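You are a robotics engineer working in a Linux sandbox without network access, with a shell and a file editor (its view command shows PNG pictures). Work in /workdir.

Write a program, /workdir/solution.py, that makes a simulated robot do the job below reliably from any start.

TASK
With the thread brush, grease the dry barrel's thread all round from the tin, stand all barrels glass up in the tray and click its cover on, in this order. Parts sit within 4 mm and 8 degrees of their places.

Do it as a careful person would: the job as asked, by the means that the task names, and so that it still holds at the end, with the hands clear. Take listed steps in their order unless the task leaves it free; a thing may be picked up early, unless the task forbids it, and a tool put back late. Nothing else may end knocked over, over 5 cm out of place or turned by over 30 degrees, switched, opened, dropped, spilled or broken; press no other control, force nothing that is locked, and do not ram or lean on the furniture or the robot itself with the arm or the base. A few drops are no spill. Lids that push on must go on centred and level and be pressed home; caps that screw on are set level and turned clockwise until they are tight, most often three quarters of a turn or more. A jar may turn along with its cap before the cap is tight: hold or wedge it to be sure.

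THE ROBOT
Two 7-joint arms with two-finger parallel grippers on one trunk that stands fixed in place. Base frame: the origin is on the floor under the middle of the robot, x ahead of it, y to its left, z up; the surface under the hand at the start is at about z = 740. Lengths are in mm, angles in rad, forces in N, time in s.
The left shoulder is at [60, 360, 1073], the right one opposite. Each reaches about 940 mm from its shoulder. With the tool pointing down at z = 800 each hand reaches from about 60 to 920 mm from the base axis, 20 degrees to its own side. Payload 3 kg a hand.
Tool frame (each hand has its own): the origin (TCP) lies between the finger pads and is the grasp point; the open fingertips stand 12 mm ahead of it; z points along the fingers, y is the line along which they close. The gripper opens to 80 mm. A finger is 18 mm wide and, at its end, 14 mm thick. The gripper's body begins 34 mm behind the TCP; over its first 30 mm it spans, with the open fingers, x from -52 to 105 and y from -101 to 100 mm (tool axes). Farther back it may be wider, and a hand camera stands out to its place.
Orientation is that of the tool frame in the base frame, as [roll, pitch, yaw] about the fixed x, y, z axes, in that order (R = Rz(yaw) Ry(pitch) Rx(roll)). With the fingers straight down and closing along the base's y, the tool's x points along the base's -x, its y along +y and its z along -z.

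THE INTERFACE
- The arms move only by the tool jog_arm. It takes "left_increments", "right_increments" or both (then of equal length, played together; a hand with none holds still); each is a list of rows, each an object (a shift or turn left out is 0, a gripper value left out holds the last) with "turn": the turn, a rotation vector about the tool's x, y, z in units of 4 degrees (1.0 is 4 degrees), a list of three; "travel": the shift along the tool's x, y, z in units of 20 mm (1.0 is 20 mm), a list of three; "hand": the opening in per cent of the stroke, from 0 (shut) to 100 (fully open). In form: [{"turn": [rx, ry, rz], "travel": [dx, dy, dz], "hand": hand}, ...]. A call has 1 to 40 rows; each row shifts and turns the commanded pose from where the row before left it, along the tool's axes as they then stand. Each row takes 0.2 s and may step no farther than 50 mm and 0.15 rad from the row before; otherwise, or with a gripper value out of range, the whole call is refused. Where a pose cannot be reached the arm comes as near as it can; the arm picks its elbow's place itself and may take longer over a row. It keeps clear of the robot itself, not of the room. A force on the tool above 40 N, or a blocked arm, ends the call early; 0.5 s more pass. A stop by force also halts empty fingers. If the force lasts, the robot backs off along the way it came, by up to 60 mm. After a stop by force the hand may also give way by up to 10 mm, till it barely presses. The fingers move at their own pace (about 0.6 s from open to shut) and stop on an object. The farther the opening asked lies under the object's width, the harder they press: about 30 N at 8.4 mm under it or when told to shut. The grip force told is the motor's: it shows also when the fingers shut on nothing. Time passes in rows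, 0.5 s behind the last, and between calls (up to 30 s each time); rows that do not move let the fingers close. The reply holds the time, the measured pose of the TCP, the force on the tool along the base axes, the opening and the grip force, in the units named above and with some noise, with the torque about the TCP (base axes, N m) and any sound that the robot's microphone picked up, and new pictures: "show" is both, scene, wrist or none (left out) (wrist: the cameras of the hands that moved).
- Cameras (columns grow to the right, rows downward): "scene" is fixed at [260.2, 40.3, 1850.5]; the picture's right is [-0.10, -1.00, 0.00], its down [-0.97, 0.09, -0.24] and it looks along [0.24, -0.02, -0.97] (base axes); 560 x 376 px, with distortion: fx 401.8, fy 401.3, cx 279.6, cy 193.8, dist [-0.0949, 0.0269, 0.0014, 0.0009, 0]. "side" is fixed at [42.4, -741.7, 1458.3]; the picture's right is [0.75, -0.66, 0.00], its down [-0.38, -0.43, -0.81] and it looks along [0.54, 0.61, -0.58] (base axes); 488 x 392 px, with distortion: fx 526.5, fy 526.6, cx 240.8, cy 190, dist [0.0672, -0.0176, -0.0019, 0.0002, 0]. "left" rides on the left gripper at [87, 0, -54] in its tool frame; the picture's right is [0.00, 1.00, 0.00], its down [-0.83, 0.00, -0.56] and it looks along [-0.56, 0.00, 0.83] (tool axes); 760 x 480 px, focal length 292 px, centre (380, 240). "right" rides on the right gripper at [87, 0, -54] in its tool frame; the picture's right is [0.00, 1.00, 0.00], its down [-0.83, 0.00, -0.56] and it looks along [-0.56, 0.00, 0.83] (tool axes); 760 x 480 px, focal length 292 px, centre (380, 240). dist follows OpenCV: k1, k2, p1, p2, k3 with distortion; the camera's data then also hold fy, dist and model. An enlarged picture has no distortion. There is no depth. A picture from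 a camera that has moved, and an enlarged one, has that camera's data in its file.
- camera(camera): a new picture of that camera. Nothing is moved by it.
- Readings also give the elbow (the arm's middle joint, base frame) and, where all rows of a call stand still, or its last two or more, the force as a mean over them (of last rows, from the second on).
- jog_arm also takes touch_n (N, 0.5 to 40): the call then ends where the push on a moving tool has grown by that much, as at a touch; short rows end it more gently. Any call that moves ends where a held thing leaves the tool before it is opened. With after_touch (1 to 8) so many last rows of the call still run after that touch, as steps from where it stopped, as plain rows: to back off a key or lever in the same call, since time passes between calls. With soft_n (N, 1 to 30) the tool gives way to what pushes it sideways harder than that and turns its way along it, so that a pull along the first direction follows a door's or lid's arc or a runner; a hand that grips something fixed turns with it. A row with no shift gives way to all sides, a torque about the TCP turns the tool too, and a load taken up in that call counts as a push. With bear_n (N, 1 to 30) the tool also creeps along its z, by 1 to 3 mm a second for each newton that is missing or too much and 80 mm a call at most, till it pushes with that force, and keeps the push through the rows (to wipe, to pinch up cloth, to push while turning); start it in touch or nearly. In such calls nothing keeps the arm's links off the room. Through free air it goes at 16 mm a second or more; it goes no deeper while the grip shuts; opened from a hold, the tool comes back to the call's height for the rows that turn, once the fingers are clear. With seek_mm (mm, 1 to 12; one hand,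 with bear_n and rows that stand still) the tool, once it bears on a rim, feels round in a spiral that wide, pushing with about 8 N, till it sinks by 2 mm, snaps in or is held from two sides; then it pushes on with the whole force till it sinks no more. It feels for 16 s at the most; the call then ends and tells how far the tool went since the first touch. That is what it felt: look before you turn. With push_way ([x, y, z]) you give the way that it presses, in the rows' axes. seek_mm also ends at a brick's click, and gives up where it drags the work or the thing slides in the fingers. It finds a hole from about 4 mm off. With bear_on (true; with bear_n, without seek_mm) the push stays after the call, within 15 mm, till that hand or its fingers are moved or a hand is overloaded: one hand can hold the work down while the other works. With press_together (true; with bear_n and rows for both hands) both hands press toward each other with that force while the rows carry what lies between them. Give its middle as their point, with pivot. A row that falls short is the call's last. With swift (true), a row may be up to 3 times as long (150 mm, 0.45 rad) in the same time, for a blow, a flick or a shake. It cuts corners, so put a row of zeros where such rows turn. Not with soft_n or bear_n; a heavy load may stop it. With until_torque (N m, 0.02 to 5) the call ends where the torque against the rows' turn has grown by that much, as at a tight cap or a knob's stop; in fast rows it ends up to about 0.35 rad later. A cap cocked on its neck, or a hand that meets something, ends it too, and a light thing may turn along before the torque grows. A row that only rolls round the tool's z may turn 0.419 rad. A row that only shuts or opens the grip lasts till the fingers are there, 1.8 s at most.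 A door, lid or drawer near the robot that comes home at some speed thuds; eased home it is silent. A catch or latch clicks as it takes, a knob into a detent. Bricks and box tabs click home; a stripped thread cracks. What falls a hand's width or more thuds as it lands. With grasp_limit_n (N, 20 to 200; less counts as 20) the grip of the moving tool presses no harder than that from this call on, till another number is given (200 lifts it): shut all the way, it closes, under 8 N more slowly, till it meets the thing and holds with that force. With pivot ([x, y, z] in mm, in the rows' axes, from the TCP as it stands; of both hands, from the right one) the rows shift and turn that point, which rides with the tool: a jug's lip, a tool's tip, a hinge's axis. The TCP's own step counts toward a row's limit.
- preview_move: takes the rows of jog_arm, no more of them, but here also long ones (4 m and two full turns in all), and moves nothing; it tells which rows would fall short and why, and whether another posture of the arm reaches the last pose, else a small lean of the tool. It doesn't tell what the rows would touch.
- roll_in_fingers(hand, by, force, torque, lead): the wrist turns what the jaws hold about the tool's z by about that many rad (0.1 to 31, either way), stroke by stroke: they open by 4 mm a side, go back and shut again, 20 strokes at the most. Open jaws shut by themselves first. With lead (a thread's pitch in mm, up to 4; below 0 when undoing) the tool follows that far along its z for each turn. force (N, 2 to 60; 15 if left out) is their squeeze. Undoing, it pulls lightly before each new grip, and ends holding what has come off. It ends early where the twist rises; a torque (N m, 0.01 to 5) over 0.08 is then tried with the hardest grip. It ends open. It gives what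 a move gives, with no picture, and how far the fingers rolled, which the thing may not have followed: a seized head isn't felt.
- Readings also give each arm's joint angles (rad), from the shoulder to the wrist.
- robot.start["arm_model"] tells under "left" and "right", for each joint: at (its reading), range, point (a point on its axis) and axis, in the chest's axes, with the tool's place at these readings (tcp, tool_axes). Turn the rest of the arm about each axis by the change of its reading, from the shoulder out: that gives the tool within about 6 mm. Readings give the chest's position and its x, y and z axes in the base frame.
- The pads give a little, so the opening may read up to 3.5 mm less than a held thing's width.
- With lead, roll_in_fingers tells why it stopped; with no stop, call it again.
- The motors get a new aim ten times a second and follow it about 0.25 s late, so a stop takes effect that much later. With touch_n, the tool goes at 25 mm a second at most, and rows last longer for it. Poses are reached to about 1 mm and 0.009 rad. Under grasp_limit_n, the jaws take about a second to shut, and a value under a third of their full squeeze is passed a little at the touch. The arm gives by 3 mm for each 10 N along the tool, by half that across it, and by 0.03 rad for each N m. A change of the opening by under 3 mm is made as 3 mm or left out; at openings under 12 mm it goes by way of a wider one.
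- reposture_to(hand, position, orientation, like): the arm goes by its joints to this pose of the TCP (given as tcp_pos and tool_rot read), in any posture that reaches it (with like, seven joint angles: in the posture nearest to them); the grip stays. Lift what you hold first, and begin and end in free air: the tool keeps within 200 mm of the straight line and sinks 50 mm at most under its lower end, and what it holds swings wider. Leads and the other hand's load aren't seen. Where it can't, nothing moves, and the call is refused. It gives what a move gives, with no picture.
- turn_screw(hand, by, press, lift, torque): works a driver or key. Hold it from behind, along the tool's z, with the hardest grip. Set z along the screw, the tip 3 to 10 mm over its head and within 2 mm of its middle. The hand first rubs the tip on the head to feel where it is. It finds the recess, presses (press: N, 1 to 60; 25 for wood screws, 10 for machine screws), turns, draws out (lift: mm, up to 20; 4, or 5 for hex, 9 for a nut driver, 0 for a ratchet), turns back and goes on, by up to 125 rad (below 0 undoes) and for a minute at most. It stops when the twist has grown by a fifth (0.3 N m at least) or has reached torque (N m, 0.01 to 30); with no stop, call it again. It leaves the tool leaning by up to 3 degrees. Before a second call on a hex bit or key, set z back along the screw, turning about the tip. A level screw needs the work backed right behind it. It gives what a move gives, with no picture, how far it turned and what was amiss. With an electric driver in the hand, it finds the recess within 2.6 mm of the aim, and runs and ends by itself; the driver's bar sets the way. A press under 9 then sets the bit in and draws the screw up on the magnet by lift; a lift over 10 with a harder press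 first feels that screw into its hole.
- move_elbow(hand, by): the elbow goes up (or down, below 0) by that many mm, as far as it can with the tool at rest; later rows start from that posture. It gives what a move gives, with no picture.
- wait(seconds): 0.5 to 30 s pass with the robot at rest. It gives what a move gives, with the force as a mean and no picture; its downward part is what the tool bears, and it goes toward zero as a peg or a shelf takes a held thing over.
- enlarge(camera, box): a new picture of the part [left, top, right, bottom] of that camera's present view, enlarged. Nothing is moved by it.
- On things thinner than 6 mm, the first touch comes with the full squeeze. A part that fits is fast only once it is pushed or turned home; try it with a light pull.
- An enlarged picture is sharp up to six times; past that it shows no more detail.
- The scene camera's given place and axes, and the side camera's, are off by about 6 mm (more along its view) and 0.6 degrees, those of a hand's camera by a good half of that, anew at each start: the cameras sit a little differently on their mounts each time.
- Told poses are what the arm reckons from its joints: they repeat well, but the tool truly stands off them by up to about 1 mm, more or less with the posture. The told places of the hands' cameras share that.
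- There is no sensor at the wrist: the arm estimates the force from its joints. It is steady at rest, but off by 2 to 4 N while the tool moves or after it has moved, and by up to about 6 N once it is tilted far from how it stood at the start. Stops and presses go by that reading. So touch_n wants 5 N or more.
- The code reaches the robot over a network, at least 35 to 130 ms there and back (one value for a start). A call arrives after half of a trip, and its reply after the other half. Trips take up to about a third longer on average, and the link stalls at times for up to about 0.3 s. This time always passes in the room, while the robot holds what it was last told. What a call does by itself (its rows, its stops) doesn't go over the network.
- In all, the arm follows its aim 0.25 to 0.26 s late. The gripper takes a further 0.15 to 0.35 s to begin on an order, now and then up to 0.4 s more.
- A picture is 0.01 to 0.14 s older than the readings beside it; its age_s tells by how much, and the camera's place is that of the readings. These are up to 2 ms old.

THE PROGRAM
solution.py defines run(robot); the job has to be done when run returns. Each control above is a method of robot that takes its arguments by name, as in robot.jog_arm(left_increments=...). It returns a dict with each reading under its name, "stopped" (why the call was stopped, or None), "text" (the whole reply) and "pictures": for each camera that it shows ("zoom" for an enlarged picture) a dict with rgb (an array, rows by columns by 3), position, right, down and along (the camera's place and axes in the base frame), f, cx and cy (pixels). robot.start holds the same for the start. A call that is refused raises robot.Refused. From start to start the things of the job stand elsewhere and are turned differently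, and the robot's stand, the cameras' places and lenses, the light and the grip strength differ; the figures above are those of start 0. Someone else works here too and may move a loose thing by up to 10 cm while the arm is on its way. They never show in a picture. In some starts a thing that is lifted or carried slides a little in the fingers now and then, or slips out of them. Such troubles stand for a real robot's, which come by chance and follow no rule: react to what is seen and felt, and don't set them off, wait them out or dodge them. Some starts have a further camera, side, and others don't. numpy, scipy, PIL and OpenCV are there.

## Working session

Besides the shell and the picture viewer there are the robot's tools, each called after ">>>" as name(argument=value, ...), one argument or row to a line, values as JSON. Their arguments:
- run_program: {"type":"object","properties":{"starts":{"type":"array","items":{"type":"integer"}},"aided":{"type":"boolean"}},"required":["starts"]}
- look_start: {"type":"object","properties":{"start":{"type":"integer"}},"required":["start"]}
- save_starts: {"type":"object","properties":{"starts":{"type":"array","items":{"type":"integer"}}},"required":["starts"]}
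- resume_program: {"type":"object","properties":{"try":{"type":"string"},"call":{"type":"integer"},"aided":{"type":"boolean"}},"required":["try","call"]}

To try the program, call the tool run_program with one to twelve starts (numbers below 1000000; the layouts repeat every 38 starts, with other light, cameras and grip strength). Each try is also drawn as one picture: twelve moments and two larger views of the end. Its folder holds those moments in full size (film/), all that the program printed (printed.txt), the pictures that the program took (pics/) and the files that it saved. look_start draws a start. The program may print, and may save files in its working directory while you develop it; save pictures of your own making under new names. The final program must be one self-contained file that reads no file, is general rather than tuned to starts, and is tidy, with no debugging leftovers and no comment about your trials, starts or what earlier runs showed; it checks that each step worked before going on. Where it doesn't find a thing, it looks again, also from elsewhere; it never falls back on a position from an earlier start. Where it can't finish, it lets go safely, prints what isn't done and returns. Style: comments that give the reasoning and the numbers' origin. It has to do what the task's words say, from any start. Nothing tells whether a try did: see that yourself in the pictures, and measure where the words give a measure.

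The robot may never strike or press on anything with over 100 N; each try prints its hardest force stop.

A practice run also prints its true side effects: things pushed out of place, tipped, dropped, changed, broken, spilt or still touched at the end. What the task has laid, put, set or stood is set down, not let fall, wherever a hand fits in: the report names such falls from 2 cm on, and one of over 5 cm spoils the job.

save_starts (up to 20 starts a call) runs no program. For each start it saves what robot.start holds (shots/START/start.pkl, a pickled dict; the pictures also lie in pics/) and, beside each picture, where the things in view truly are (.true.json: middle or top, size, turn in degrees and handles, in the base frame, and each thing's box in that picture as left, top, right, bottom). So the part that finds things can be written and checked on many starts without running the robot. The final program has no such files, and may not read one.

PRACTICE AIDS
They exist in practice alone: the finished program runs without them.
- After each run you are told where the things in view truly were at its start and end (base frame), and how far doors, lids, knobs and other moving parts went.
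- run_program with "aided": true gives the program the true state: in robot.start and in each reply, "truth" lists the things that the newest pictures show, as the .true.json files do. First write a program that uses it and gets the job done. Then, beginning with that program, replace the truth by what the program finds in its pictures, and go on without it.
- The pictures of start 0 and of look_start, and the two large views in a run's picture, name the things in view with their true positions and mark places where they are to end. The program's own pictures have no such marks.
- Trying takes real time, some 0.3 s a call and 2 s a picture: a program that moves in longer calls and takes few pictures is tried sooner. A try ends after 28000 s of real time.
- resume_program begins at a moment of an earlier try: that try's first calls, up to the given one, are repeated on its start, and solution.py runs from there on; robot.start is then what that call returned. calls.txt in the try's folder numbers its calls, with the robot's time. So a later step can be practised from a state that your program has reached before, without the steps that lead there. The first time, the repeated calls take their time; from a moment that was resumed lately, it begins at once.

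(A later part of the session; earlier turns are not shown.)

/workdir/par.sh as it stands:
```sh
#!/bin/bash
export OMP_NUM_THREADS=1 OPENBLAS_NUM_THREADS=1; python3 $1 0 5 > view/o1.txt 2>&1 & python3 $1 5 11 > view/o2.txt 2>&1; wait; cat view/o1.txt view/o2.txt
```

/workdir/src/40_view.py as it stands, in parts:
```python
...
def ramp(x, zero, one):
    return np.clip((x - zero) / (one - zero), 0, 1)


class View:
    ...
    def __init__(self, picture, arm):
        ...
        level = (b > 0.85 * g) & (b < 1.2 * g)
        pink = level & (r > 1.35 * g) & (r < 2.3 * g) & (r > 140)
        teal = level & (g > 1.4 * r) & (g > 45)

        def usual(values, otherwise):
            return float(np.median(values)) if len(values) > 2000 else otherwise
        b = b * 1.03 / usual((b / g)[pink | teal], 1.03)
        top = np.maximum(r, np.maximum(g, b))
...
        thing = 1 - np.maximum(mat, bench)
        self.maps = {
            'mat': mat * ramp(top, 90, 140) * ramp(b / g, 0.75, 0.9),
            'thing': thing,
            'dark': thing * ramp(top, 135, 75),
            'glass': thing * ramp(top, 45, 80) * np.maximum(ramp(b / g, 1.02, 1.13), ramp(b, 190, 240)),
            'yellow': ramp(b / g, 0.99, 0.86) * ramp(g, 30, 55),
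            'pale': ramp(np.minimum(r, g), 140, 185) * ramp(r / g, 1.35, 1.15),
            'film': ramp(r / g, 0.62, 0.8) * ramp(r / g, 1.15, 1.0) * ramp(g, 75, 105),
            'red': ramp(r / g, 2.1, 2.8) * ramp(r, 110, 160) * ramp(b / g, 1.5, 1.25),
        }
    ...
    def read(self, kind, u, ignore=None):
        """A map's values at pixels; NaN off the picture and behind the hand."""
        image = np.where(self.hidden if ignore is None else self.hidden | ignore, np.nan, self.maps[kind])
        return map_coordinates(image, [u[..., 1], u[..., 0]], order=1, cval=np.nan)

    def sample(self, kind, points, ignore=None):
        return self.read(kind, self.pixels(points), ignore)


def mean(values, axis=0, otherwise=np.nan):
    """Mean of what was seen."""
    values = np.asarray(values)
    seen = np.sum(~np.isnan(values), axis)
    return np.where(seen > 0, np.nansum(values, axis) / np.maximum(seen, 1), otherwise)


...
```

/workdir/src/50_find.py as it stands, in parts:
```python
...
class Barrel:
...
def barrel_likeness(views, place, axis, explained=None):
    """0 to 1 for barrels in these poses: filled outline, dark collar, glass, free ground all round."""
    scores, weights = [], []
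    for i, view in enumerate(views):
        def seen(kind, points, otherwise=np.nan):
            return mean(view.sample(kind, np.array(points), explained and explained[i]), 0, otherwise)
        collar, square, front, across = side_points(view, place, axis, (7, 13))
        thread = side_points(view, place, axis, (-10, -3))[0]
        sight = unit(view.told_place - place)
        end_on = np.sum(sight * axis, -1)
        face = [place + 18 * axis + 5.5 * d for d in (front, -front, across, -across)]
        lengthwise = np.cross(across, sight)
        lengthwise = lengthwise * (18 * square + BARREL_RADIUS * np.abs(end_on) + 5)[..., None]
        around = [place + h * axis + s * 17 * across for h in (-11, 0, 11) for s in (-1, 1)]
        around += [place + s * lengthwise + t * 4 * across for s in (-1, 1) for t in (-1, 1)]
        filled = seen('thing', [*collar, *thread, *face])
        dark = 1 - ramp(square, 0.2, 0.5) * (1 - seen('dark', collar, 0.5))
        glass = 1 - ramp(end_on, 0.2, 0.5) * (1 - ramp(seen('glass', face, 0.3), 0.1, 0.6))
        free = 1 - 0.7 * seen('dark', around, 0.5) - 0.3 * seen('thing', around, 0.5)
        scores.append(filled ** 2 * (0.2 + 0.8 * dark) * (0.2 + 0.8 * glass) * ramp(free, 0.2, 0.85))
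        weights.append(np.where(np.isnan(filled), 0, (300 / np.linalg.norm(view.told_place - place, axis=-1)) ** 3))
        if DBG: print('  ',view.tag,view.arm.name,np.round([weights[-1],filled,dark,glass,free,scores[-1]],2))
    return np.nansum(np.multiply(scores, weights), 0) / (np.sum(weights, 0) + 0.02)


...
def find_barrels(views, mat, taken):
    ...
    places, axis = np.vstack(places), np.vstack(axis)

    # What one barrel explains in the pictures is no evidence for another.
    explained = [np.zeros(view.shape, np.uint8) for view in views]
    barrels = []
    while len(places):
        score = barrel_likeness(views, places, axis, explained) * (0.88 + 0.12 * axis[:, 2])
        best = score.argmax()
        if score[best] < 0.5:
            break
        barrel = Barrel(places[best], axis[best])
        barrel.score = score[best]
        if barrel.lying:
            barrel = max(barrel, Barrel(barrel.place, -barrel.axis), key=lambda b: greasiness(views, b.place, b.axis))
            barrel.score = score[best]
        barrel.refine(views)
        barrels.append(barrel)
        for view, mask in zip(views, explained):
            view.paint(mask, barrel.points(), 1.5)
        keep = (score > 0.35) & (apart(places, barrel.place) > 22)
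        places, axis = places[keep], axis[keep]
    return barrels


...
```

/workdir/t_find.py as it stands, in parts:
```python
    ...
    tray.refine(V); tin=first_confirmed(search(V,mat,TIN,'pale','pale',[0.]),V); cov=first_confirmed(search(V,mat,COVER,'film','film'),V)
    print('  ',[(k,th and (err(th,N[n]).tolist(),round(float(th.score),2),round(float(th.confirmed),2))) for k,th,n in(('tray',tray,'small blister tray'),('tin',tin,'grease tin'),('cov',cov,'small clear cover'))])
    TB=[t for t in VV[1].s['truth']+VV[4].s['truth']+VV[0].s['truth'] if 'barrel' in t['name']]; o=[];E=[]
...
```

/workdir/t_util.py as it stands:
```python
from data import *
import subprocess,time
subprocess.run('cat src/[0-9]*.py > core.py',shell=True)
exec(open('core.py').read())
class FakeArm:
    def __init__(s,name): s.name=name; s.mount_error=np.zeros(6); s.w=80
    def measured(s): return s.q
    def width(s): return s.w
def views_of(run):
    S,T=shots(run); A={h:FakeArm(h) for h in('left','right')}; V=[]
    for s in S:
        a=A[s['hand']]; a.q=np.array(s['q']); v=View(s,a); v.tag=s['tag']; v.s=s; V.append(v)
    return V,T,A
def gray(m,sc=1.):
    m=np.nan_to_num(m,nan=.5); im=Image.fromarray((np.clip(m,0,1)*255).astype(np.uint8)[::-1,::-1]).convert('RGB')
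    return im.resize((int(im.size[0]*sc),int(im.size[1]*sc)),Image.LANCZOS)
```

View /workdir/view/a.png

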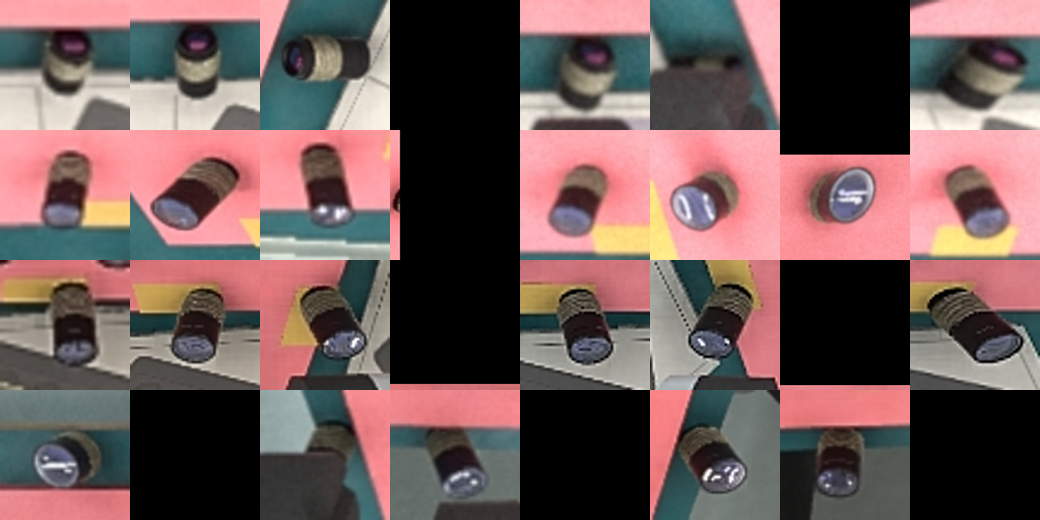

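```bash
cd /workdir; python3 - <<'E'
s=open('src/40_view.py').read()
s=s.replace("mat = ramp((r - g) / usual((r - g)[pink], 105), 0.25, 0.8)","mat = np.minimum(ramp((r - g) / usual((r - g)[pink], 105), 0.25, 0.8), ramp(r / usual(r[pink], 240), 0.35, 0.8))")
s=s.replace("'mat': mat * ramp(top, 90, 140) * ramp(b / g, 0.75, 0.9)","'mat': mat * ramp(b / g, 0.75, 0.9)")
open('src/40_view.py','w').write(s)
s=open('src/50_find.py').read()
a=s.index("        filled = seen('thing', [*collar"); b=s.index("    return np.nansum(np.multiply(scores")
s=s[:a]+'''        inside = view.sample('thing', np.array([*collar, *thread, *face]), explained and explained[i])
        dark = 1 - ramp(square, 0.2, 0.5) * (1 - seen('dark', collar, 0.5))
        glass = ramp(seen('glass', face, 0.3), 0.1, 0.6)
        # A dark background is forgiven as far as glass or a greased thread tell a barrel from it.
        telling = np.maximum(glass * ramp(end_on, 0.2, 0.5), seen('yellow', thread, 0) * ramp(square, 0.3, 0.6))
        free = 1 - 0.7 * seen('dark', around, 0.5) - 0.3 * seen('thing', around, 0.5) + 0.3 * telling
        glass = 1 - ramp(end_on, 0.2, 0.5) * (1 - glass)
        scores.append(mean(inside) ** 2 * (0.2 + 0.8 * dark) * (0.2 + 0.8 * glass) * ramp(free, 0.3, 0.9))
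        nearness = 300 / np.linalg.norm(view.told_place - place, axis=-1)
        weights.append(np.mean(~np.isnan(inside), 0) ** 2 * nearness ** 2)
'''+s[b:]
s=s.replace("DBG=0\n","")
open('src/50_find.py','w').write(s)
s=open('t_find.py').read()
s=s.replace("    print('  ',[(k,th and","    0 and print('  ',[(k,th and")
open('t_find.py','w').write(s)
E
sed -i 's/if score\[best\] < 0.5:/if score[best] < 0.3:/; s/keep = (score > 0.35)/keep = (score > 0.25)/' src/50_find.py; ./par.sh t_find.py
```

```text
start43 cal [0.71 0.61] dcal 0.8   22 fU 0.91 0.9|dU 0.83 0.0|fL[1. 0. 0.] 0.82 1.0|fU 0.77 0.8|fU 0.74 0.9|fU 0.73 0.9|fU 0.71 0.9|fU 0.69 1.0|fX[-0. -0. -1.] 0.37 0.9 ERR[ -55. -102.   18.]|fU 0.35 0.0 ERR[  52. -106.    0.]|fU 0.40 0.0 ERR[ 56. -74.   0.]|fU 0.38 0.0 ERR[-99.  -4.  18.]|fX[-0. -0. -1.] 0.37 0.0 ERR[ 30. -72.   0.]|fX[-0. -0. -1.] 0.37 0.0 ERR[  2. -72.   0.]|fX[-0. -0. -1.] 0.37 0.0 ERR[-22. -72.   0.]|fU 0.35 0.0 ERR[-26. -83.   0.]|fX[-0. -0. -1.] 0.33 0.0 ERR[-54. -68.   0.]|fU 0.33 0.0 ERR[  -4. -106.    0.]|fU 0.40 0.0 ERR[ -28. -102.    0.]|fL[1. 0. 0.] 0.31 0.4 ERR[29. 30.  0.]|fL[ 0.9 -0.4  0. ] 0.31 0.4 ERR[37. 54.  0.]|fL[-0.9  0.4  0. ] 0.31 0.3 ERR[61. 58.  0.] [ 0.1 -1.9  0. ]
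start42 cal [0.94 0.92] dcal 1.3   24 fU 0.99 1.0|fU 0.93 0.9|fU 0.91 1.0|dU 0.90 0.0|fU 0.90 1.0|fU 0.88 1.0|fU 0.85 1.0|fL[-0.  1.  0.] 0.84 1.0|fL[ 0.9 -0.4  0. ] 0.39 0.3 ERR[126. -93. -18.]|fL[ 0.9 -0.4  0. ] 0.42 0.4 ERR[138. -73. -18.]|fL[0.7 0.7 0. ] 0.39 0.4 ERR[ 126. -117.  -18.]|fX[-0. -0. -1.] 0.36 0.0 ERR[23. 26.  0.]|fX[-0. -0. -1.] 0.35 0.0 ERR[-54. -81.   0.]|fX[-0. -0. -1.] 0.42 0.0 ERR[-78. -81.   0.]|fX[-0. -0. -1.] 0.35 0.0 ERR[47. 26.  0.]|fX[-0. -0. -1.] 0.36 0.0 ERR[103.  22.   0.]|fX[-0. -0. -1.] 0.47 0.0 ERR[75. 22.  0.]|fX[-0. -0. -1.] 0.35 0.0 ERR[47. 58.  0.]|fX[-0. -0. -1.] 0.50 0.0 ERR[71. 54.  0.]|fX[-0. -0. -1.] 0.48 0.0 ERR[-55. -85.   0.]|fX[-0. -0. -1.] 0.40 0.0 ERR[-27. -89.   0.]|fX[-0. -0. -1.] 0.37 0.0 ERR[-50. -49.   0.]|fL[ 0.9 -0.4  0. ] 0.34 0.4 ERR[142. -49. -18.]|fL[-0.4  0.9  0. ] 0.33 0.3 ERR[-217.   56.    0.] [1.1 0.  0. ]
start47 cal [0.93 0.93] dcal 3.6   22 dU 0.96 0.0|fU 0.90 0.9|fU 0.89 0.9|fU 0.89 1.0|fU 0.87 0.9|fU 0.86 1.0|fU 0.86 0.9|fU 0.85 1.0|fL[1. 0. 0.] 0.46 0.4 ERR[207.   2. -18.]|fL[1. 0. 0.] 0.48 0.3 ERR[ 106. -168.  -18.]|fX[-0. -0. -1.] 0.46 0.8 ERR[ 146. -164.  -12.]|fL[ 0.9 -0.4  0. ] 0.47 0.5 ERR[ 102. -144.  -18.]|fL[0.7 0.7 0. ] 0.46 0.5 ERR[215. -22. -18.]|fL[ 0.7 -0.7  0. ] 0.36 0.5 ERR[ 114. -124.  -18.]|fX[-0. -0. -1.] 0.34 0.8 ERR[-74. -87.   0.]|fX[-0. -0. -1.] 0.34 0.7 ERR[ -74. -199.    0.]|fX[-0. -0. -1.] 0.34 0.0 ERR[63. 58.  0.]|fX[-0. -0. -1.] 0.37 0.0 ERR[-46. -96.   0.]|fL[-0.9  0.4 -0. ] 0.33 0.6 ERR[167. 158. -18.]|fL[-0.7 -0.7 -0. ] 0.39 0.6 ERR[167. 130. -18.]|fX[-0. -0. -1.] 0.32 0.0 ERR[-13. -93.   0.]|fX[-0. -0. -1.] 0.33 0.0 ERR[ 83. -32.   0.] [ 0.7 -0.1  0. ]
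start52 cal [0.88 0.81] dcal 1.7   28 fU 0.90 1.0|dU 0.88 0.0|fU 0.87 1.0|fU 0.86 1.0|fL[1. 0. 0.] 0.85 0.9|fU 0.85 1.0|fU 0.84 1.0|fU 0.79 1.0|fL[1. 0. 0.] 0.40 0.4 ERR[  43. -120.    0.]|fL[0.7 0.7 0. ] 0.42 0.3 ERR[120. -66. -18.]|fX[-0. -0. -1.] 0.38 0.0 ERR[-40.  86.   0.]|fX[-0. -0. -1.] 0.37 0.0 ERR[16. 87.  0.]|fL[ 0.9 -0.4  0. ] 0.36 0.4 ERR[ 43. -96.   0.]|fX[-0. -0. -1.] 0.36 0.5 ERR[  79. -116.    6.]|fU 0.35 0.0 ERR[-10.  80.   0.]|fX[-0. -0. -1.] 0.39 0.0 ERR[ -2. -92.   0.]|fX[-0. -0. -1.] 0.42 0.0 ERR[ 52. -76.   0.]|fX[-0. -0. -1.] 0.38 0.0 ERR[ 28. -72.   0.]|fX[-0. -0. -1.] 0.41 0.0 ERR[  4. -72.   0.]|fX[-0. -0. -1.] 0.34 0.0 ERR[-24. -72.   0.]|fX[-0. -0. -1.] 0.34 0.0 ERR[-48. -68.   0.]|fL[ 0.7 -0.7 -0. ] 0.32 0.4 ERR[-212.  144.  -18.]|fX[-0. -0. -1.] 0.32 0.0 ERR[-20.  91.   0.]|fX[-0. -0. -1.] 0.31 0.0 ERR[ -28. -100.    0.]|fX[-0. -0. -1.] 0.45 0.0 ERR[ -52. -100.    0.]|dX[-0. -0. -1.] 0.31 0.7 ERR[  61. -108.    0.]|dL[-0.9  0.4 -0. ] 0.31 0.6 ERR[185. -76. -18.]|fL[ 0.9 -0.4  0. ] 0.30 0.3 ERR[ 63. -80.   0.] [  0.6 -67.    0. ]
start53 cal [0.91 0.88] dcal 0.9   48 dU 0.96 0.0|fU 0.96 1.0|fU 0.95 1.0|fU 0.94 0.9|fU 0.94 0.9|fU 0.92 0.9|fU 0.92 1.0|fU 0.88 1.0|fX[-0. -0. -1.] 0.49 0.8 ERR[ 91. -23. -12.]|fL[1. 0. 0.] 0.55 0.4 ERR[ 43. -23. -18.]|fL[0.7 0.7 0. ] 0.61 0.4 ERR[ 43. -51. -18.]|fX[-0. -0. -1.] 0.47 0.8 ERR[103.  -3. -12.]|fL[0.4 0.9 0. ] 0.44 0.4 ERR[ 63. -63. -18.]|fL[-0.9  0.4 -0. ] 0.43 0.5 ERR[  83. -159.  -18.]|fL[-0.7 -0.7 -0. ] 0.52 0.5 ERR[  79. -183.  -18.]|fL[1. 0. 0.] 0.42 0.4 ERR[ 51.   5. -18.]|fX[-0. -0. -1.] 0.41 0.8 ERR[61. 83.  0.]|fX[-0. -0. -1.] 0.41 0.0 ERR[ 4. 72.  0.]|fX[-0. -0. -1.] 0.41 0.7 ERR[115.  25. -12.]|fL[ 0.7 -0.7  0. ] 0.44 0.4 ERR[ 59.  29. -18.]|fX[-0. -0. -1.] 0.40 0.0 ERR[-24.  76.   0.]|fX[-0.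 -0. -1.] 0.39 0.7 ERR[ 61. -29.   0.]|fX[-0. -0. -1.] 0.38 0.9 ERR[ 115. -167.  -12.]|fL[-0.4 -0.9 -0. ] 0.48 0.6 ERR[ 107. -191.  -18.]|fL[-0.7  0.7 -0. ] 0.37 0.5 ERR[ 87.  57. -18.]|fL[0.7 0.7 0. ] 0.36 0.6 ERR[ 111. -215.  -18.]|fL[-0.7 -0.7 -0. ] 0.35 0.7 ERR[  83. -231.  -18.]|fL[-0.9 -0.4 -0. ] 0.37 0.5 ERR[  71. -259.  -18.]|fX[-0. -0. -1.] 0.35 0.6 ERR[ 83. -51. -12.]|fL[-0.4 -0.9 -0. ] 0.39 0.5 ERR[ 99. -67. -18.]|fL[-0.9 -0.4 -0. ] 0.36 0.5 ERR[ 87. -91. -18.]|fL[1. 0. 0.] 0.35 0.7 ERR[115. -91. -18.]|fL[1. 0. 0.] 0.36 0.6 ERR[ 103. -115.  -18.]|fL[-0.4 -0.9 -0. ] 0.45 0.5 ERR[ 103. -139.  -18.]|fL[-0. -1.  0.] 0.34 0.4 ERR[  55. -231.  -18.]|fX[-0. -0. -1.] 0.33 0.0 ERR[ 64. -30.   0.]|fX[-0. -0. -1.] 0.32 0.0 ERR[ 41. -92.   0.]|fX[-0. -0. -1.] 0.37 0.0 ERR[  9. -92.   0.]|fX[-0. -0. -1.] 0.40 0.0 ERR[-15. -92.   0.]|fX[-0. -0. -1.] 0.43 0.0 ERR[ 18. -91.   0.]|fL[-0.7  0.7 -0. ] 0.31 0.7 ERR[ 111. -315.  -18.]|fL[-1. -0. -0.] 0.59 0.6 ERR[  75. -303.  -18.]|fL[-0. -1.  0.] 0.41 0.4 ERR[  59. -287.  -18.]|fL[-0. -1.  0.] 0.40 0.6 ERR[  99. -295.  -18.]|fL[ 0.  1. -0.] 0.40 0.7 ERR[  99. -271.  -18.]|fL[ 0.  1. -0.] 0.47 0.7 ERR[ 115. -255.  -18.]|fL[ 0.4 -0.9 -0. ] 0.31 0.5 ERR[-100.  206.  -18.]|fX[-0. -0. -1.] 0.31 0.0 ERR[-29. -98.   0.] [ 62. -65. -18.]
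start58 cal [0.95 0.91] dcal 1.2   29 fU 0.90 1.0|fU 0.88 0.9|fU 0.88 0.9|dU 0.88 0.0|fU 0.85 1.0|fU 0.84 1.0|fU 0.83 1.0|fU 0.80 0.9|fL[1. 0. 0.] 0.44 0.4 ERR[116. -65. -18.]|fL[1. 0. 0.] 0.46 0.3 ERR[128. -45. -18.]|fL[0.7 0.7 0. ] 0.46 0.4 ERR[ 65. 105. -18.]|fX[-0. -0. -1.] 0.44 0.9 ERR[176. -17. -12.]|fL[1. 0. 0.] 0.49 0.4 ERR[128. -21. -18.]|fX[-0. -0. -1.] 0.42 0.8 ERR[105. 133. -12.]|fL[ 0.9 -0.4  0. ] 0.42 0.4 ERR[136.   3. -18.]|fX[-0. -0. -1.] 0.38 0.8 ERR[164. -37. -12.]|fX[-0. -0. -1.] 0.36 0.0 ERR[ -16. -109.    0.]|fX[-0. -0. -1.] 0.42 0.0 ERR[ -40. -109.    0.]|fL[-0. -1.  0.] 0.35 0.4 ERR[160.  11. -18.]|fX[-0. -0. -1.] 0.35 0.0 ERR[-12. -77.   0.]|fX[-0. -0. -1.] 0.36 0.0 ERR[-44. -77.   0.]|fX[-0. -0. -1.] 0.36 0.0 ERR[-68. -77.   0.]|fX[-0. -0. -1.] 0.39 0.0 ERR[-92. -73.   0.]|fX[-0. -0. -1.] 0.35 0.0 ERR[98. 37.  0.]|fX[-0. -0. -1.] 0.35 0.0 ERR[74. 41.  0.]|fL[ 0.7 -0.7 -0. ] 0.32 0.5 ERR[-90. 249. -18.]|fL[-0.9  0.4 -0. ] 0.31 0.6 ERR[113.  37. -18.]|fL[-1. -0. -0.] 0.37 0.6 ERR[ 97.  17. -18.]|fL[-0.4 -0.9 -0. ] 0.49 0.6 ERR[101.  -7. -18.] [0.9 0.1 0. ]
start60 cal [0.81 0.8 ] dcal 1.3   18 fU 0.92 0.9|fU 0.86 1.0|fU 0.86 1.0|fU 0.84 0.9|fU 0.81 0.9|fU 0.81 0.9|fU 0.81 0.9|dU 0.75 0.0|fX[-0. -0. -1.] 0.36 0.0 ERR[  -3. -115.    0.]|fX[-0. -0. -1.] 0.38 0.0 ERR[ -27. -111.    0.]|dU 0.36 0.4 ERR[-80.  -7.   0.]|dU 0.40 0.6 ERR[-96.  11.   0.]|fX[-0. -0. -1.] 0.33 0.0 ERR[ -54. -109.    0.]|dL[1. 0. 0.] 0.33 0.4 ERR[142. 215. -18.]|fL[ 0.9 -0.4  0. ] 0.40 0.3 ERR[ 129. -215.  -18.]|fL[ 0.9 -0.4  0. ] 0.38 0.4 ERR[ 121. -191.  -18.]|fL[ 0.9 -0.4  0. ] 0.33 0.3 ERR[ 141. -179.  -18.]|fL[-0.4 -0.9  0. ] 0.30 0.2 ERR[-67. -65. -18.] [-0.6  0.7  0. ]
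start64 cal [0.75 0.73] dcal 2.3   31 dU 0.86 0.0|fU 0.84 0.9|fU 0.82 1.0|fU 0.82 0.9|fU 0.82 1.0|fU 0.80 1.0|fU 0.80 1.0|fU 0.80 1.0|fL[1. 0. 0.] 0.38 0.4 ERR[ 132. -120.  -18.]|fL[1. 0. 0.] 0.41 0.3 ERR[144. -96. -18.]|fL[-0. -1.  0.] 0.39 0.3 ERR[128. -76. -18.]|fX[-0. -0. -1.] 0.38 0.0 ERR[18. 92.  0.]|fU 0.38 0.0 ERR[44. 88.  0.]|fX[-0. -0. -1.] 0.37 0.0 ERR[-10.  96.   0.]|dU 0.35 0.6 ERR[  -5. -107.    0.]|fX[-0. -0. -1.] 0.34 0.0 ERR[66. -6.  0.]|fX[-0. -0. -1.] 0.36 0.0 ERR[94. -6.  0.]|fX[-0. -0. -1.] 0.37 0.0 ERR[-72. -76.   0.]|fX[-0. -0. -1.] 0.50 0.0 ERR[-48. -76.   0.]|fX[-0. -0. -1.] 0.39 0.0 ERR[-16. -76.   0.]|dU 0.34 0.4 ERR[  3. -85.   0.]|fL[ 0.7 -0.7 -0. ] 0.34 0.4 ERR[-107.  149.  -18.]|fL[ 0.4 -0.9 -0. ] 0.35 0.3 ERR[-107.  117.  -18.]|fX[-0. -0. -1.] 0.32 0.6 ERR[184. -84. -12.]|fL[1. 0. 0.] 0.33 0.3 ERR[164. -60. -18.]|fL[0.4 0.9 0. ] 0.32 0.4 ERR[182.  64. -18.]|fX[-0. -0. -1.] 0.34 0.5 ERR[ 172. -108.  -12.]|fX[-0. -0. -1.] 0.31 0.0 ERR[ 98. -38.   0.]|fX[-0. -0. -1.] 0.46 0.0 ERR[-38.  96.   0.]|fX[-0. -0. -1.] 0.36 0.0 ERR[ 66. -38.   0.]|fL[ 0.7  0.7 -0. ] 0.31 0.2 ERR[-19. -91.  -6.] [ 0.9 -6.   0. ]
start67 cal [0.95 0.94] dcal 1.3   20 fU 0.97 0.9|fU 0.96 1.0|dU 0.95 0.0|fU 0.92 1.0|fU 0.89 1.0|fU 0.87 0.9|fU 0.86 0.9|fL[1. 0. 0.] 0.86 1.0|fX[-0. -0. -1.] 0.41 0.8 ERR[ -50. -117.   18.]|fL[1. 0. 0.] 0.41 0.4 ERR[ 66. -73.   0.]|fL[ 0.9 -0.4  0. ] 0.47 0.4 ERR[ 66. -49.   0.]|fL[0.7 0.7 0. ] 0.39 0.4 ERR[ 66. -97.   0.]|fX[-0. -0. -1.] 0.38 0.0 ERR[ -50. -111.    0.]|fX[-0. -0. -1.] 0.37 0.6 ERR[ -46. -141.   18.]|fX[-0. -0. -1.] 0.37 0.7 ERR[33.  7.  0.]|fX[-0. -0. -1.] 0.35 0.0 ERR[ -78. -107.    0.]|dX[-0. -0. -1.] 0.31 0.8 ERR[-88.  -4.   0.]|fX[-0. -0. -1.] 0.31 0.0 ERR[ 67. -76.   0.]|fX[-0. -0. -1.] 0.39 0.0 ERR[ 43. -76.   0.]|fX[-0.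 -0. -1.] 0.31 0.0 ERR[ 11. -72.   0.] [  0.5 -26.5   0. ]
start71 cal [0.94 0.92] dcal 0.6   28 fU 0.96 1.0|fU 0.92 1.0|fU 0.90 1.0|fU 0.90 1.0|fU 0.89 1.0|dU 0.88 0.0|fU 0.87 1.0|fU 0.86 0.8|fL[1. 0. 0.] 0.43 0.4 ERR[ 90. -66. -18.]|fL[1. 0. 0.] 0.45 0.4 ERR[ 98. -42. -18.]|fL[0.7 0.7 0. ] 0.42 0.4 ERR[ 94. -90. -18.]|fX[-0. -0. -1.] 0.38 0.7 ERR[130. -54. -12.]|fX[-0. -0. -1.] 0.38 0.0 ERR[-19.  78.   0.]|fX[-0. -0. -1.] 0.38 0.0 ERR[-43.  78.   0.]|fX[-0. -0. -1.] 0.36 0.0 ERR[-71.  82.   0.]|fX[-0. -0. -1.] 0.35 0.8 ERR[142. -30. -12.]|fL[ 0.9 -0.4  0. ] 0.39 0.4 ERR[ 98. -18. -18.]|fL[ 0.7 -0.7 -0. ] 0.34 0.4 ERR[-107.  169.  -18.]|fL[1. 0. 0.] 0.34 0.4 ERR[114.  -2. -18.]|fX[-0. -0. -1.] 0.34 0.0 ERR[ 73. -51.   0.]|fX[-0. -0. -1.] 0.36 0.0 ERR[12. 77.  0.]|fX[-0. -0. -1.] 0.34 0.0 ERR[60. 69.  0.]|fX[-0. -0. -1.] 0.38 0.0 ERR[101. -55.   0.]|dX[-0. -0. -1.] 0.39 0.0 ERR[-55. -84.   0.]|dX[-0. -0. -1.] 0.52 0.0 ERR[-31. -84.   0.]|fX[-0. -0. -1.] 0.32 0.8 ERR[-53.   2.   0.]|fL[-0.7  0.7 -0. ] 0.32 0.6 ERR[181.  10. -18.]|fL[-0.7 -0.7 -0. ] 0.49 0.6 ERR[177. -14. -18.] [ 0.3 -0.4  0. ]
start73 cal [0.85 0.87] dcal 1.3   30 fU 0.97 0.9|fU 0.93 1.0|fU 0.93 1.0|dU 0.90 0.0|fU 0.90 0.9|fU 0.87 1.0|fL[1. 0. 0.] 0.83 1.0 ERR[-3.  1.  0.]|fU 0.82 1.0|fL[1. 0. 0.] 0.44 0.4 ERR[ 37. -47.   0.]|fL[1. 0. 0.] 0.43 0.4 ERR[ 45. -23.   0.]|fX[-0. -0. -1.] 0.42 0.0 ERR[85. 74.  0.]|fU 0.42 0.0 ERR[-93. -43.  18.]|fX[-0. -0. -1.] 0.41 0.0 ERR[57. 78.  0.]|fX[-0. -0. -1.] 0.39 0.0 ERR[-30. -83.   0.]|fX[-0. -0. -1.] 0.39 0.0 ERR[ 18. -83.   0.]|fL[1. 0. 0.] 0.38 0.3 ERR[53.  1.  0.]|fX[-0. -0. -1.] 0.38 0.7 ERR[ 77. -23.   6.]|fX[-0. -0. -1.] 0.37 0.0 ERR[ -6. -83.   0.]|fX[-0. -0. -1.] 0.43 0.0 ERR[-30. -83.   0.]|fX[-0. -0. -1.] 0.39 0.0 ERR[93. 27.  0.]|fL[0.7 0.7 0. ] 0.36 0.4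 ERR[ 45. -71.   0.]|fX[-0. -0. -1.] 0.35 0.0 ERR[69. 31.  0.]|fX[-0. -0. -1.] 0.35 0.0 ERR[69. -1.  0.]|fL[ 0.  1. -0.] 0.33 0.6 ERR[17. 13.  0.]|fL[ 0.  1. -0.] 0.39 0.4 ERR[17. 37.  0.]|fX[-0. -0. -1.] 0.32 0.0 ERR[29. 78.  0.]|fL[-0. -1.  0.] 0.32 0.4 ERR[73. 21.  0.]|dX[-0. -0. -1.] 0.30 0.7 ERR[-69.  19.   0.]|fL[ 0.7 -0.7 -0. ] 0.30 0.4 ERR[-91. 247. -18.]|fL[ 0.4 -0.9 -0. ] 0.33 0.4 ERR[-91. 223. -18.] [ 8.2 -0.2  0. ]
```

```bash
cd /workdir && ls && cat mk.sh && wc -l src/*.py && cat src/10_head.py src/20_arm.py
```

```text
__pycache__
core.py
data.py
lay.py
lay.txt
lib0.py
meas.py
mk.sh
off0.npy
par.sh
pics
runs
sheet.py
shots
solution.py
src
start0
t_dbg.py
t_find.py
t_util.py
view
vis0.py
#!/bin/bash
# usage: mk.sh [dev file]  -> builds solution.py
cd /workdir; cat src/[0-9]*.py > core.py
if [ -n "$1" ]; then cat core.py src/$1 > solution.py; else cp core.py solution.py; fi
python3 -m py_compile solution.py
   31 src/10_head.py
  129 src/20_arm.py
   58 src/30_shapes.py
   82 src/40_view.py
  299 src/50_find.py
   44 src/dev_collect.py
  643 total
import numpy as np
import cv2
from scipy.ndimage import map_coordinates
from scipy.optimize import least_squares
from scipy.spatial.transform import Rotation


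class Trouble(Exception):
    """A step did not work; whoever catches this looks again and retries."""


def unit(v):
    v = np.asarray(v, float)
    return v / (np.linalg.norm(v, axis=-1, keepdims=True) + 1e-12)


def heading(angle):
    return np.array([np.cos(angle), np.sin(angle), 0.0])


def wrap(angle, period=2 * np.pi):
    return (angle + period / 2) % period - period / 2


def apart(a, b):
    """Distance in the plane of the bench."""
    return np.linalg.norm(np.asarray(a)[..., :2] - np.asarray(b)[..., :2], axis=-1)


UP = np.array([0.0, 0.0, 1.0])

# --------------------------------------------------------------------------
# The arms
# --------------------------------------------------------------------------
# A pose is (x, y, z, yaw, lean, side). With all angles 0 the fingers point down and the camera
# is on the robot's side. Yaw gives the heading, the way that the camera looks; lean tips the
# fingers toward the heading. Yaw is never wrapped, since the wrist cannot turn for ever.
FINGERS_DOWN = np.diag([-1.0, 1.0, -1.0])
CAMERA_AT = np.array([87.0, 0.0, -54.0])
CAMERA_AXES = np.array([[0, 1, 0], [-0.8272, 0, -0.5619], [-0.5619, 0, 0.8272]]).T


def pose(place, yaw=0.0, lean=0.0, side=0.0):
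    return np.array([*place[:3], yaw, lean, side], float)


def axes(q):
    """The tool's axes (as columns) of one pose or of many."""
    return Rotation.from_euler('ZYX', np.asarray(q)[..., 3:] * [1, -1, 1]).as_matrix() @ FINGERS_DOWN


def moved(q, shift):
    return q + np.r_[shift, 0, 0, 0]


def at_height(q, z):
    return np.r_[q[:2], z, q[3:]]


def pose_for(point, in_tool, yaw, lean):
    """The pose that brings a point riding with the tool to the given place."""
    q = pose(point, yaw, lean)
    return moved(q, -axes(q) @ in_tool)


class Arm:
    def __init__(self, robot, name):
        self.robot, self.name, self.sign = robot, name, 1 if name == 'left' else -1
        self.shoulder = np.array([60.0, 360.0 * self.sign, 1073.0])
        self.park_pose = pose((380, 480 * self.sign, 1020))
        self.mount_error = np.zeros(6)
        self.reply = robot.start
        self.q = np.zeros(6)
        self.q = self.measured()

    def reading(self, what):
        return np.array(self.reply[f'{self.name}_{what}'], float)

    def measured(self):
        turn = Rotation.from_euler('xyz', self.reading('tool_rot')).as_matrix() @ FINGERS_DOWN
        yaw, lean, side = Rotation.from_matrix(turn).as_euler('ZYX') * [1, -1, 1]
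        return pose(self.reading('tcp_pos'), self.q[3] + wrap(yaw - self.q[3]), lean, side)

    def width(self):
        return float(self.reading('gripper_width'))

    def bearing(self, place):
        d = np.asarray(place)[..., :2] - self.shoulder[:2]
        return np.arctan2(d[..., 1], d[..., 0])

    def ease(self, qs):
        """How far inside the arm's range each pose lies: below 0 is out of it, 1 is comfortable.

        Link lengths are those of robot.start['arm_model']. The elbow is taken as straight above the
        line from shoulder to wrist; the arm picks its own, so preview_move has the last word."""
        qs = np.atleast_2d(qs)
        tool = axes(qs)
        z = tool[..., 2]
        flange = qs[:, :3] - 207 * z
        forearm = unit(flange - self.shoulder)
        for _ in range(4):
            out = unit(forearm - z * np.sum(forearm * z, 1, keepdims=True))
            line = flange - 88 * out - self.shoulder
            span = np.linalg.norm(line, axis=1)
            cosine = (span ** 2 + 392.8 ** 2 - 326.6 ** 2) / (2 * span * 392.8)
            dip = (np.arccos(np.clip(cosine, -1, 1)) + 0.212)[:, None]
            line = unit(line)
            forearm = line * np.cos(dip) - unit(UP - line * line[:, 2:]) * np.sin(dip)
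        bend = np.arctan2(np.sum(forearm * out, 1), np.sum(forearm * z, 1))
        roll = np.arctan2(np.sum(out * tool[..., 1], 1), -np.sum(out * tool[..., 0], 1))
        nominal = self.bearing(qs) - qs[:, 3]
        roll = self.sign * (nominal + wrap(roll - nominal))
        return np.min([(711 - span) / 25, (bend - 0.25) / 0.25, (3.5 - roll) / 0.4, (roll + 1.93) / 0.4,
                       (span - 250) / 50, np.ones(len(qs))], axis=0)

    def path(self, poses, step, turn):
        """Poses along straight legs, no farther apart than step mm and turn rad."""
        out, last = [], self.q
        for q in poses:
            d = q - last
            n = int(np.ceil(max(np.linalg.norm(d[:3]) / step, np.abs(d[3:]).sum() / turn, 1e-6)))
            out += [last + d * (i + 1) / n for i in range(n)]
            last = q
        return out

    def rows(self, path):
        rows = []
        for a, b in zip([self.q] + path, path):
            turn = Rotation.from_matrix(axes(a).T @ axes(b)).as_rotvec()
            rows.append({'travel': (axes(a).T @ (b - a)[:3] / 20).tolist(), 'turn': (np.degrees(turn) / 4).tolist()})
        return rows

    def can_follow(self, *poses):
        rows = self.rows(self.path(poses, 250, 0.7))
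        return 'every row is in reach' in self.robot.preview_move(**{self.name + '_increments': rows[:40]})['text']

    def go(self, *poses, opening=None, step=40, turn=0.14, rest=1, **options):
        """Move through the poses (opening in mm); returns whether the tool got there.

        Rows count from the commanded pose, not the measured one, so self.q keeps the former."""
        path = self.path(poses, step, turn)
        path += [path[-1] if path else self.q] * rest
        while path:
            part, path = path[:40], path[40:]
            rows = self.rows(part)
            if opening is not None:
                rows[0]['hand'] = opening / 0.8
            self.reply = self.robot.jog_arm(**{self.name + '_increments': rows}, **options)
            start, self.q = self.q, part[-1]
            if self.reply['stopped'] or 'out of reach' in self.reply['text']:
                self.q = start
                self.q = self.measured_near([start] + part)
                return False
        return True

    def measured_near(self, path):
        """The measured pose, its yaw counted like that of the nearest pose of the path."""
        self.q = min(path, key=lambda q: np.linalg.norm(q[:3] - self.reading('tcp_pos')))
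        return self.measured()
```

```bash
cd /workdir && cat src/30_shapes.py src/40_view.py
```

```text
# --------------------------------------------------------------------------
# Shapes (mm), as measured in close pictures of the parts and of the hand
# --------------------------------------------------------------------------
BENCH = 740.0
MAT = BENCH + 12


def ring(radius, z, n=24):
    a = np.arange(n) * 2 * np.pi / n
    return np.stack([radius * np.cos(a), radius * np.sin(a), np.full(n, float(z))], 1)


def rounded(length, width, radius, z):
    """Outline of a rectangle with round corners."""
    a = (np.linspace(0, np.pi / 2, 5) + np.arange(4)[:, None] * np.pi / 2).ravel()
    x = np.repeat([1, -1, -1, 1], 5) * (length / 2 - radius) + radius * np.cos(a)
    y = np.repeat([1, 1, -1, -1], 5) * (width / 2 - radius) + radius * np.sin(a)
    return np.stack([x, y, np.full(20, float(z))], 1)


def lattice(xs, ys, zs):
    return np.stack(np.meshgrid(xs, ys, zs, indexing='ij'), -1).reshape(-1, 3).astype(float)


def placed(points, place, yaw=0.0):
    """Points given in a thing's own frame, for one place and yaw or for many."""
    c, s = np.cos(yaw)[..., None], np.sin(yaw)[..., None]
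    x, y, z = points.T
    return np.stack([c * x - s * y, s * x + c * y, z + 0 * c], -1) + np.asarray(place)[..., None, :3]


# A barrel: foot 0-5, thread 5-20, plain collar 20-36, glass on top; given about its middle.
BARREL_RADIUS, BARREL_HEIGHT = 12.0, 36.0
BARREL = np.vstack([ring(10, -18), ring(12, -13), ring(12, 18)])
TRAY = np.vstack([rounded(187.6, 98.4, 9.5, 0), rounded(187.6, 98.4, 9.5, 2), rounded(185.6, 95.7, 8.5, 21)])
TRAY_HEIGHT, POCKET_FLOOR = 22.0, 4.0
POCKETS = lattice([-67.5, -22.5, 22.5, 67.5], [-22.5, 22.5], [POCKET_FLOOR])
COVER = np.vstack([rounded(195.5, 105.2, 8.5, 0), rounded(191.3, 101.5, 8.5, 9.3), rounded(173.5, 83.3, 8, 29.4)])
RIDGE_TOP = 45.0
TIN = ring(30, 20, 32)
GREASE_LEVEL = 15.0
BRUSH_HALF, REST_HEIGHT = 105.0, 22.0


def hand_pieces(opening):
    """The hand as convex pieces in the tool frame; the fingers come first."""
    pieces = []
    for side in (-1, 1):
        inner = side * opening / 2
        pieces.append(lattice([-9, 9], [inner, inner + side * 14], [-6, 12]))
        pieces.append(np.vstack([lattice([-9, 9], [inner, inner + side * 15], [-6]),
                                 lattice([-11, 11], [inner, inner + side * 26], [-20, -36])]))
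    return pieces + [lattice([-21, 21], [-101, 101], [-34, -100]), lattice([-52, -21], [-18, 18], [-46, -82]),
                     np.array([[x, y, z] for x, z in ((92, -49), (105, -68), (85, -83), (71, -63), (21, -70))
                               for y in (-14.0, 14.0)]),
                     np.vstack([ring(46, -105, 8), ring(60, -260, 8)])]


# --------------------------------------------------------------------------
# Pictures
# --------------------------------------------------------------------------
def ramp(x, zero, one):
    return np.clip((x - zero) / (one - zero), 0, 1)


class View:
    """One picture of a hand camera, turned into maps of how much each pixel is of one kind."""

    def __init__(self, picture, arm):
        self.arm, self.f = arm, picture['f']
        self.centre = np.array([picture['cx'], picture['cy']]) - 0.5
        self.told_place = np.array(picture['position'], float)
        self.told_axes = np.array([picture['right'], picture['down'], picture['along']], float).T
        self.shape = picture['rgb'].shape[:2]
        self.hidden = np.zeros(self.shape, np.uint8)
        self.q = arm.measured()
        for piece in hand_pieces(arm.width())[:4]:
            self.paint(self.hidden, piece @ axes(self.q).T + self.q[:3], self.f / 30)

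        # The mat is pink and the bench teal: both have red and green far apart and blue level with
        # green, while the parts are close to grey. They also give this picture's cast and exposure.
        r, g, b = cv2.GaussianBlur(picture['rgb'].astype(np.float32), (0, 0), 0.7).transpose(2, 0, 1) + 1
        level = (b > 0.85 * g) & (b < 1.2 * g)
        pink = level & (r > 1.35 * g) & (r < 2.3 * g) & (r > 140)
        teal = level & (g > 1.4 * r) & (g > 45)

        def usual(values, otherwise):
            return float(np.median(values)) if len(values) > 2000 else otherwise
        b = b * 1.03 / usual((b / g)[pink | teal], 1.03)
        top = np.maximum(r, np.maximum(g, b))
        mat = np.minimum(ramp((r - g) / usual((r - g)[pink], 105), 0.25, 0.8), ramp(r / usual(r[pink], 240), 0.35, 0.8))
        bench = ramp((g - r) / usual((g - r)[teal], 46), 0.2, 0.8)
        thing = 1 - np.maximum(mat, bench)
        self.maps = {
            'mat': mat * ramp(b / g, 0.75, 0.9),
            'thing': thing,
            'dark': thing * ramp(top, 135, 75),
            'glass': thing * ramp(top, 45, 80) * np.maximum(ramp(b / g, 1.02, 1.13), ramp(b, 190, 240)),
            'yellow': ramp(b / g, 0.99, 0.86) * ramp(g, 30, 55),
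            'pale': ramp(np.minimum(r, g), 140, 185) * ramp(r / g, 1.35, 1.15),
            'film': ramp(r / g, 0.62, 0.8) * ramp(r / g, 1.15, 1.0) * ramp(g, 75, 105),
            'red': ramp(r / g, 2.1, 2.8) * ramp(r, 110, 160) * ramp(b / g, 1.5, 1.25),
        }

    def pixels(self, points):
        error = self.arm.mount_error
        d = ((points - self.told_place) @ self.told_axes - error[:3]) @ cv2.Rodrigues(np.radians(error[3:]))[0]
        return self.centre + self.f * d[..., :2] / np.maximum(d[..., 2:], 1.0)

    def paint(self, mask, points, grow=0.0):
        """Mark the outline of a convex thing, grown by so many pixels."""
        u = self.pixels(points)[:, None] + ring(grow, 0, 8)[:, :2]
        cv2.fillConvexPoly(mask, cv2.convexHull(np.round(u.reshape(-1, 2).clip(-9e3, 9e3)).astype(np.int32)), 1)

    def read(self, kind, u, ignore=None):
        """A map's values at pixels; NaN off the picture and behind the hand."""
        image = np.where(self.hidden if ignore is None else self.hidden | ignore, np.nan, self.maps[kind])
        return map_coordinates(image, [u[..., 1], u[..., 0]], order=1, cval=np.nan)

    def sample(self, kind, points, ignore=None):
        return self.read(kind, self.pixels(points), ignore)


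def mean(values, axis=0, otherwise=np.nan):
    """Mean of what was seen."""
    values = np.asarray(values)
    seen = np.sum(~np.isnan(values), axis)
    return np.where(seen > 0, np.nansum(values, axis) / np.maximum(seen, 1), otherwise)


# The part of the bench that the hands can work on, in cells of 2 mm.
CELL = 2.0
GRID = lattice(np.arange(280, 1060, CELL), np.arange(-760, 560, CELL), [0]).reshape(390, 660, 3)


def from_above(views, kind, z):
    """For each view, a map of the bench that is true for what lies at height z."""
    return np.array([view.sample(kind, GRID + z * UP) for view in views])
```

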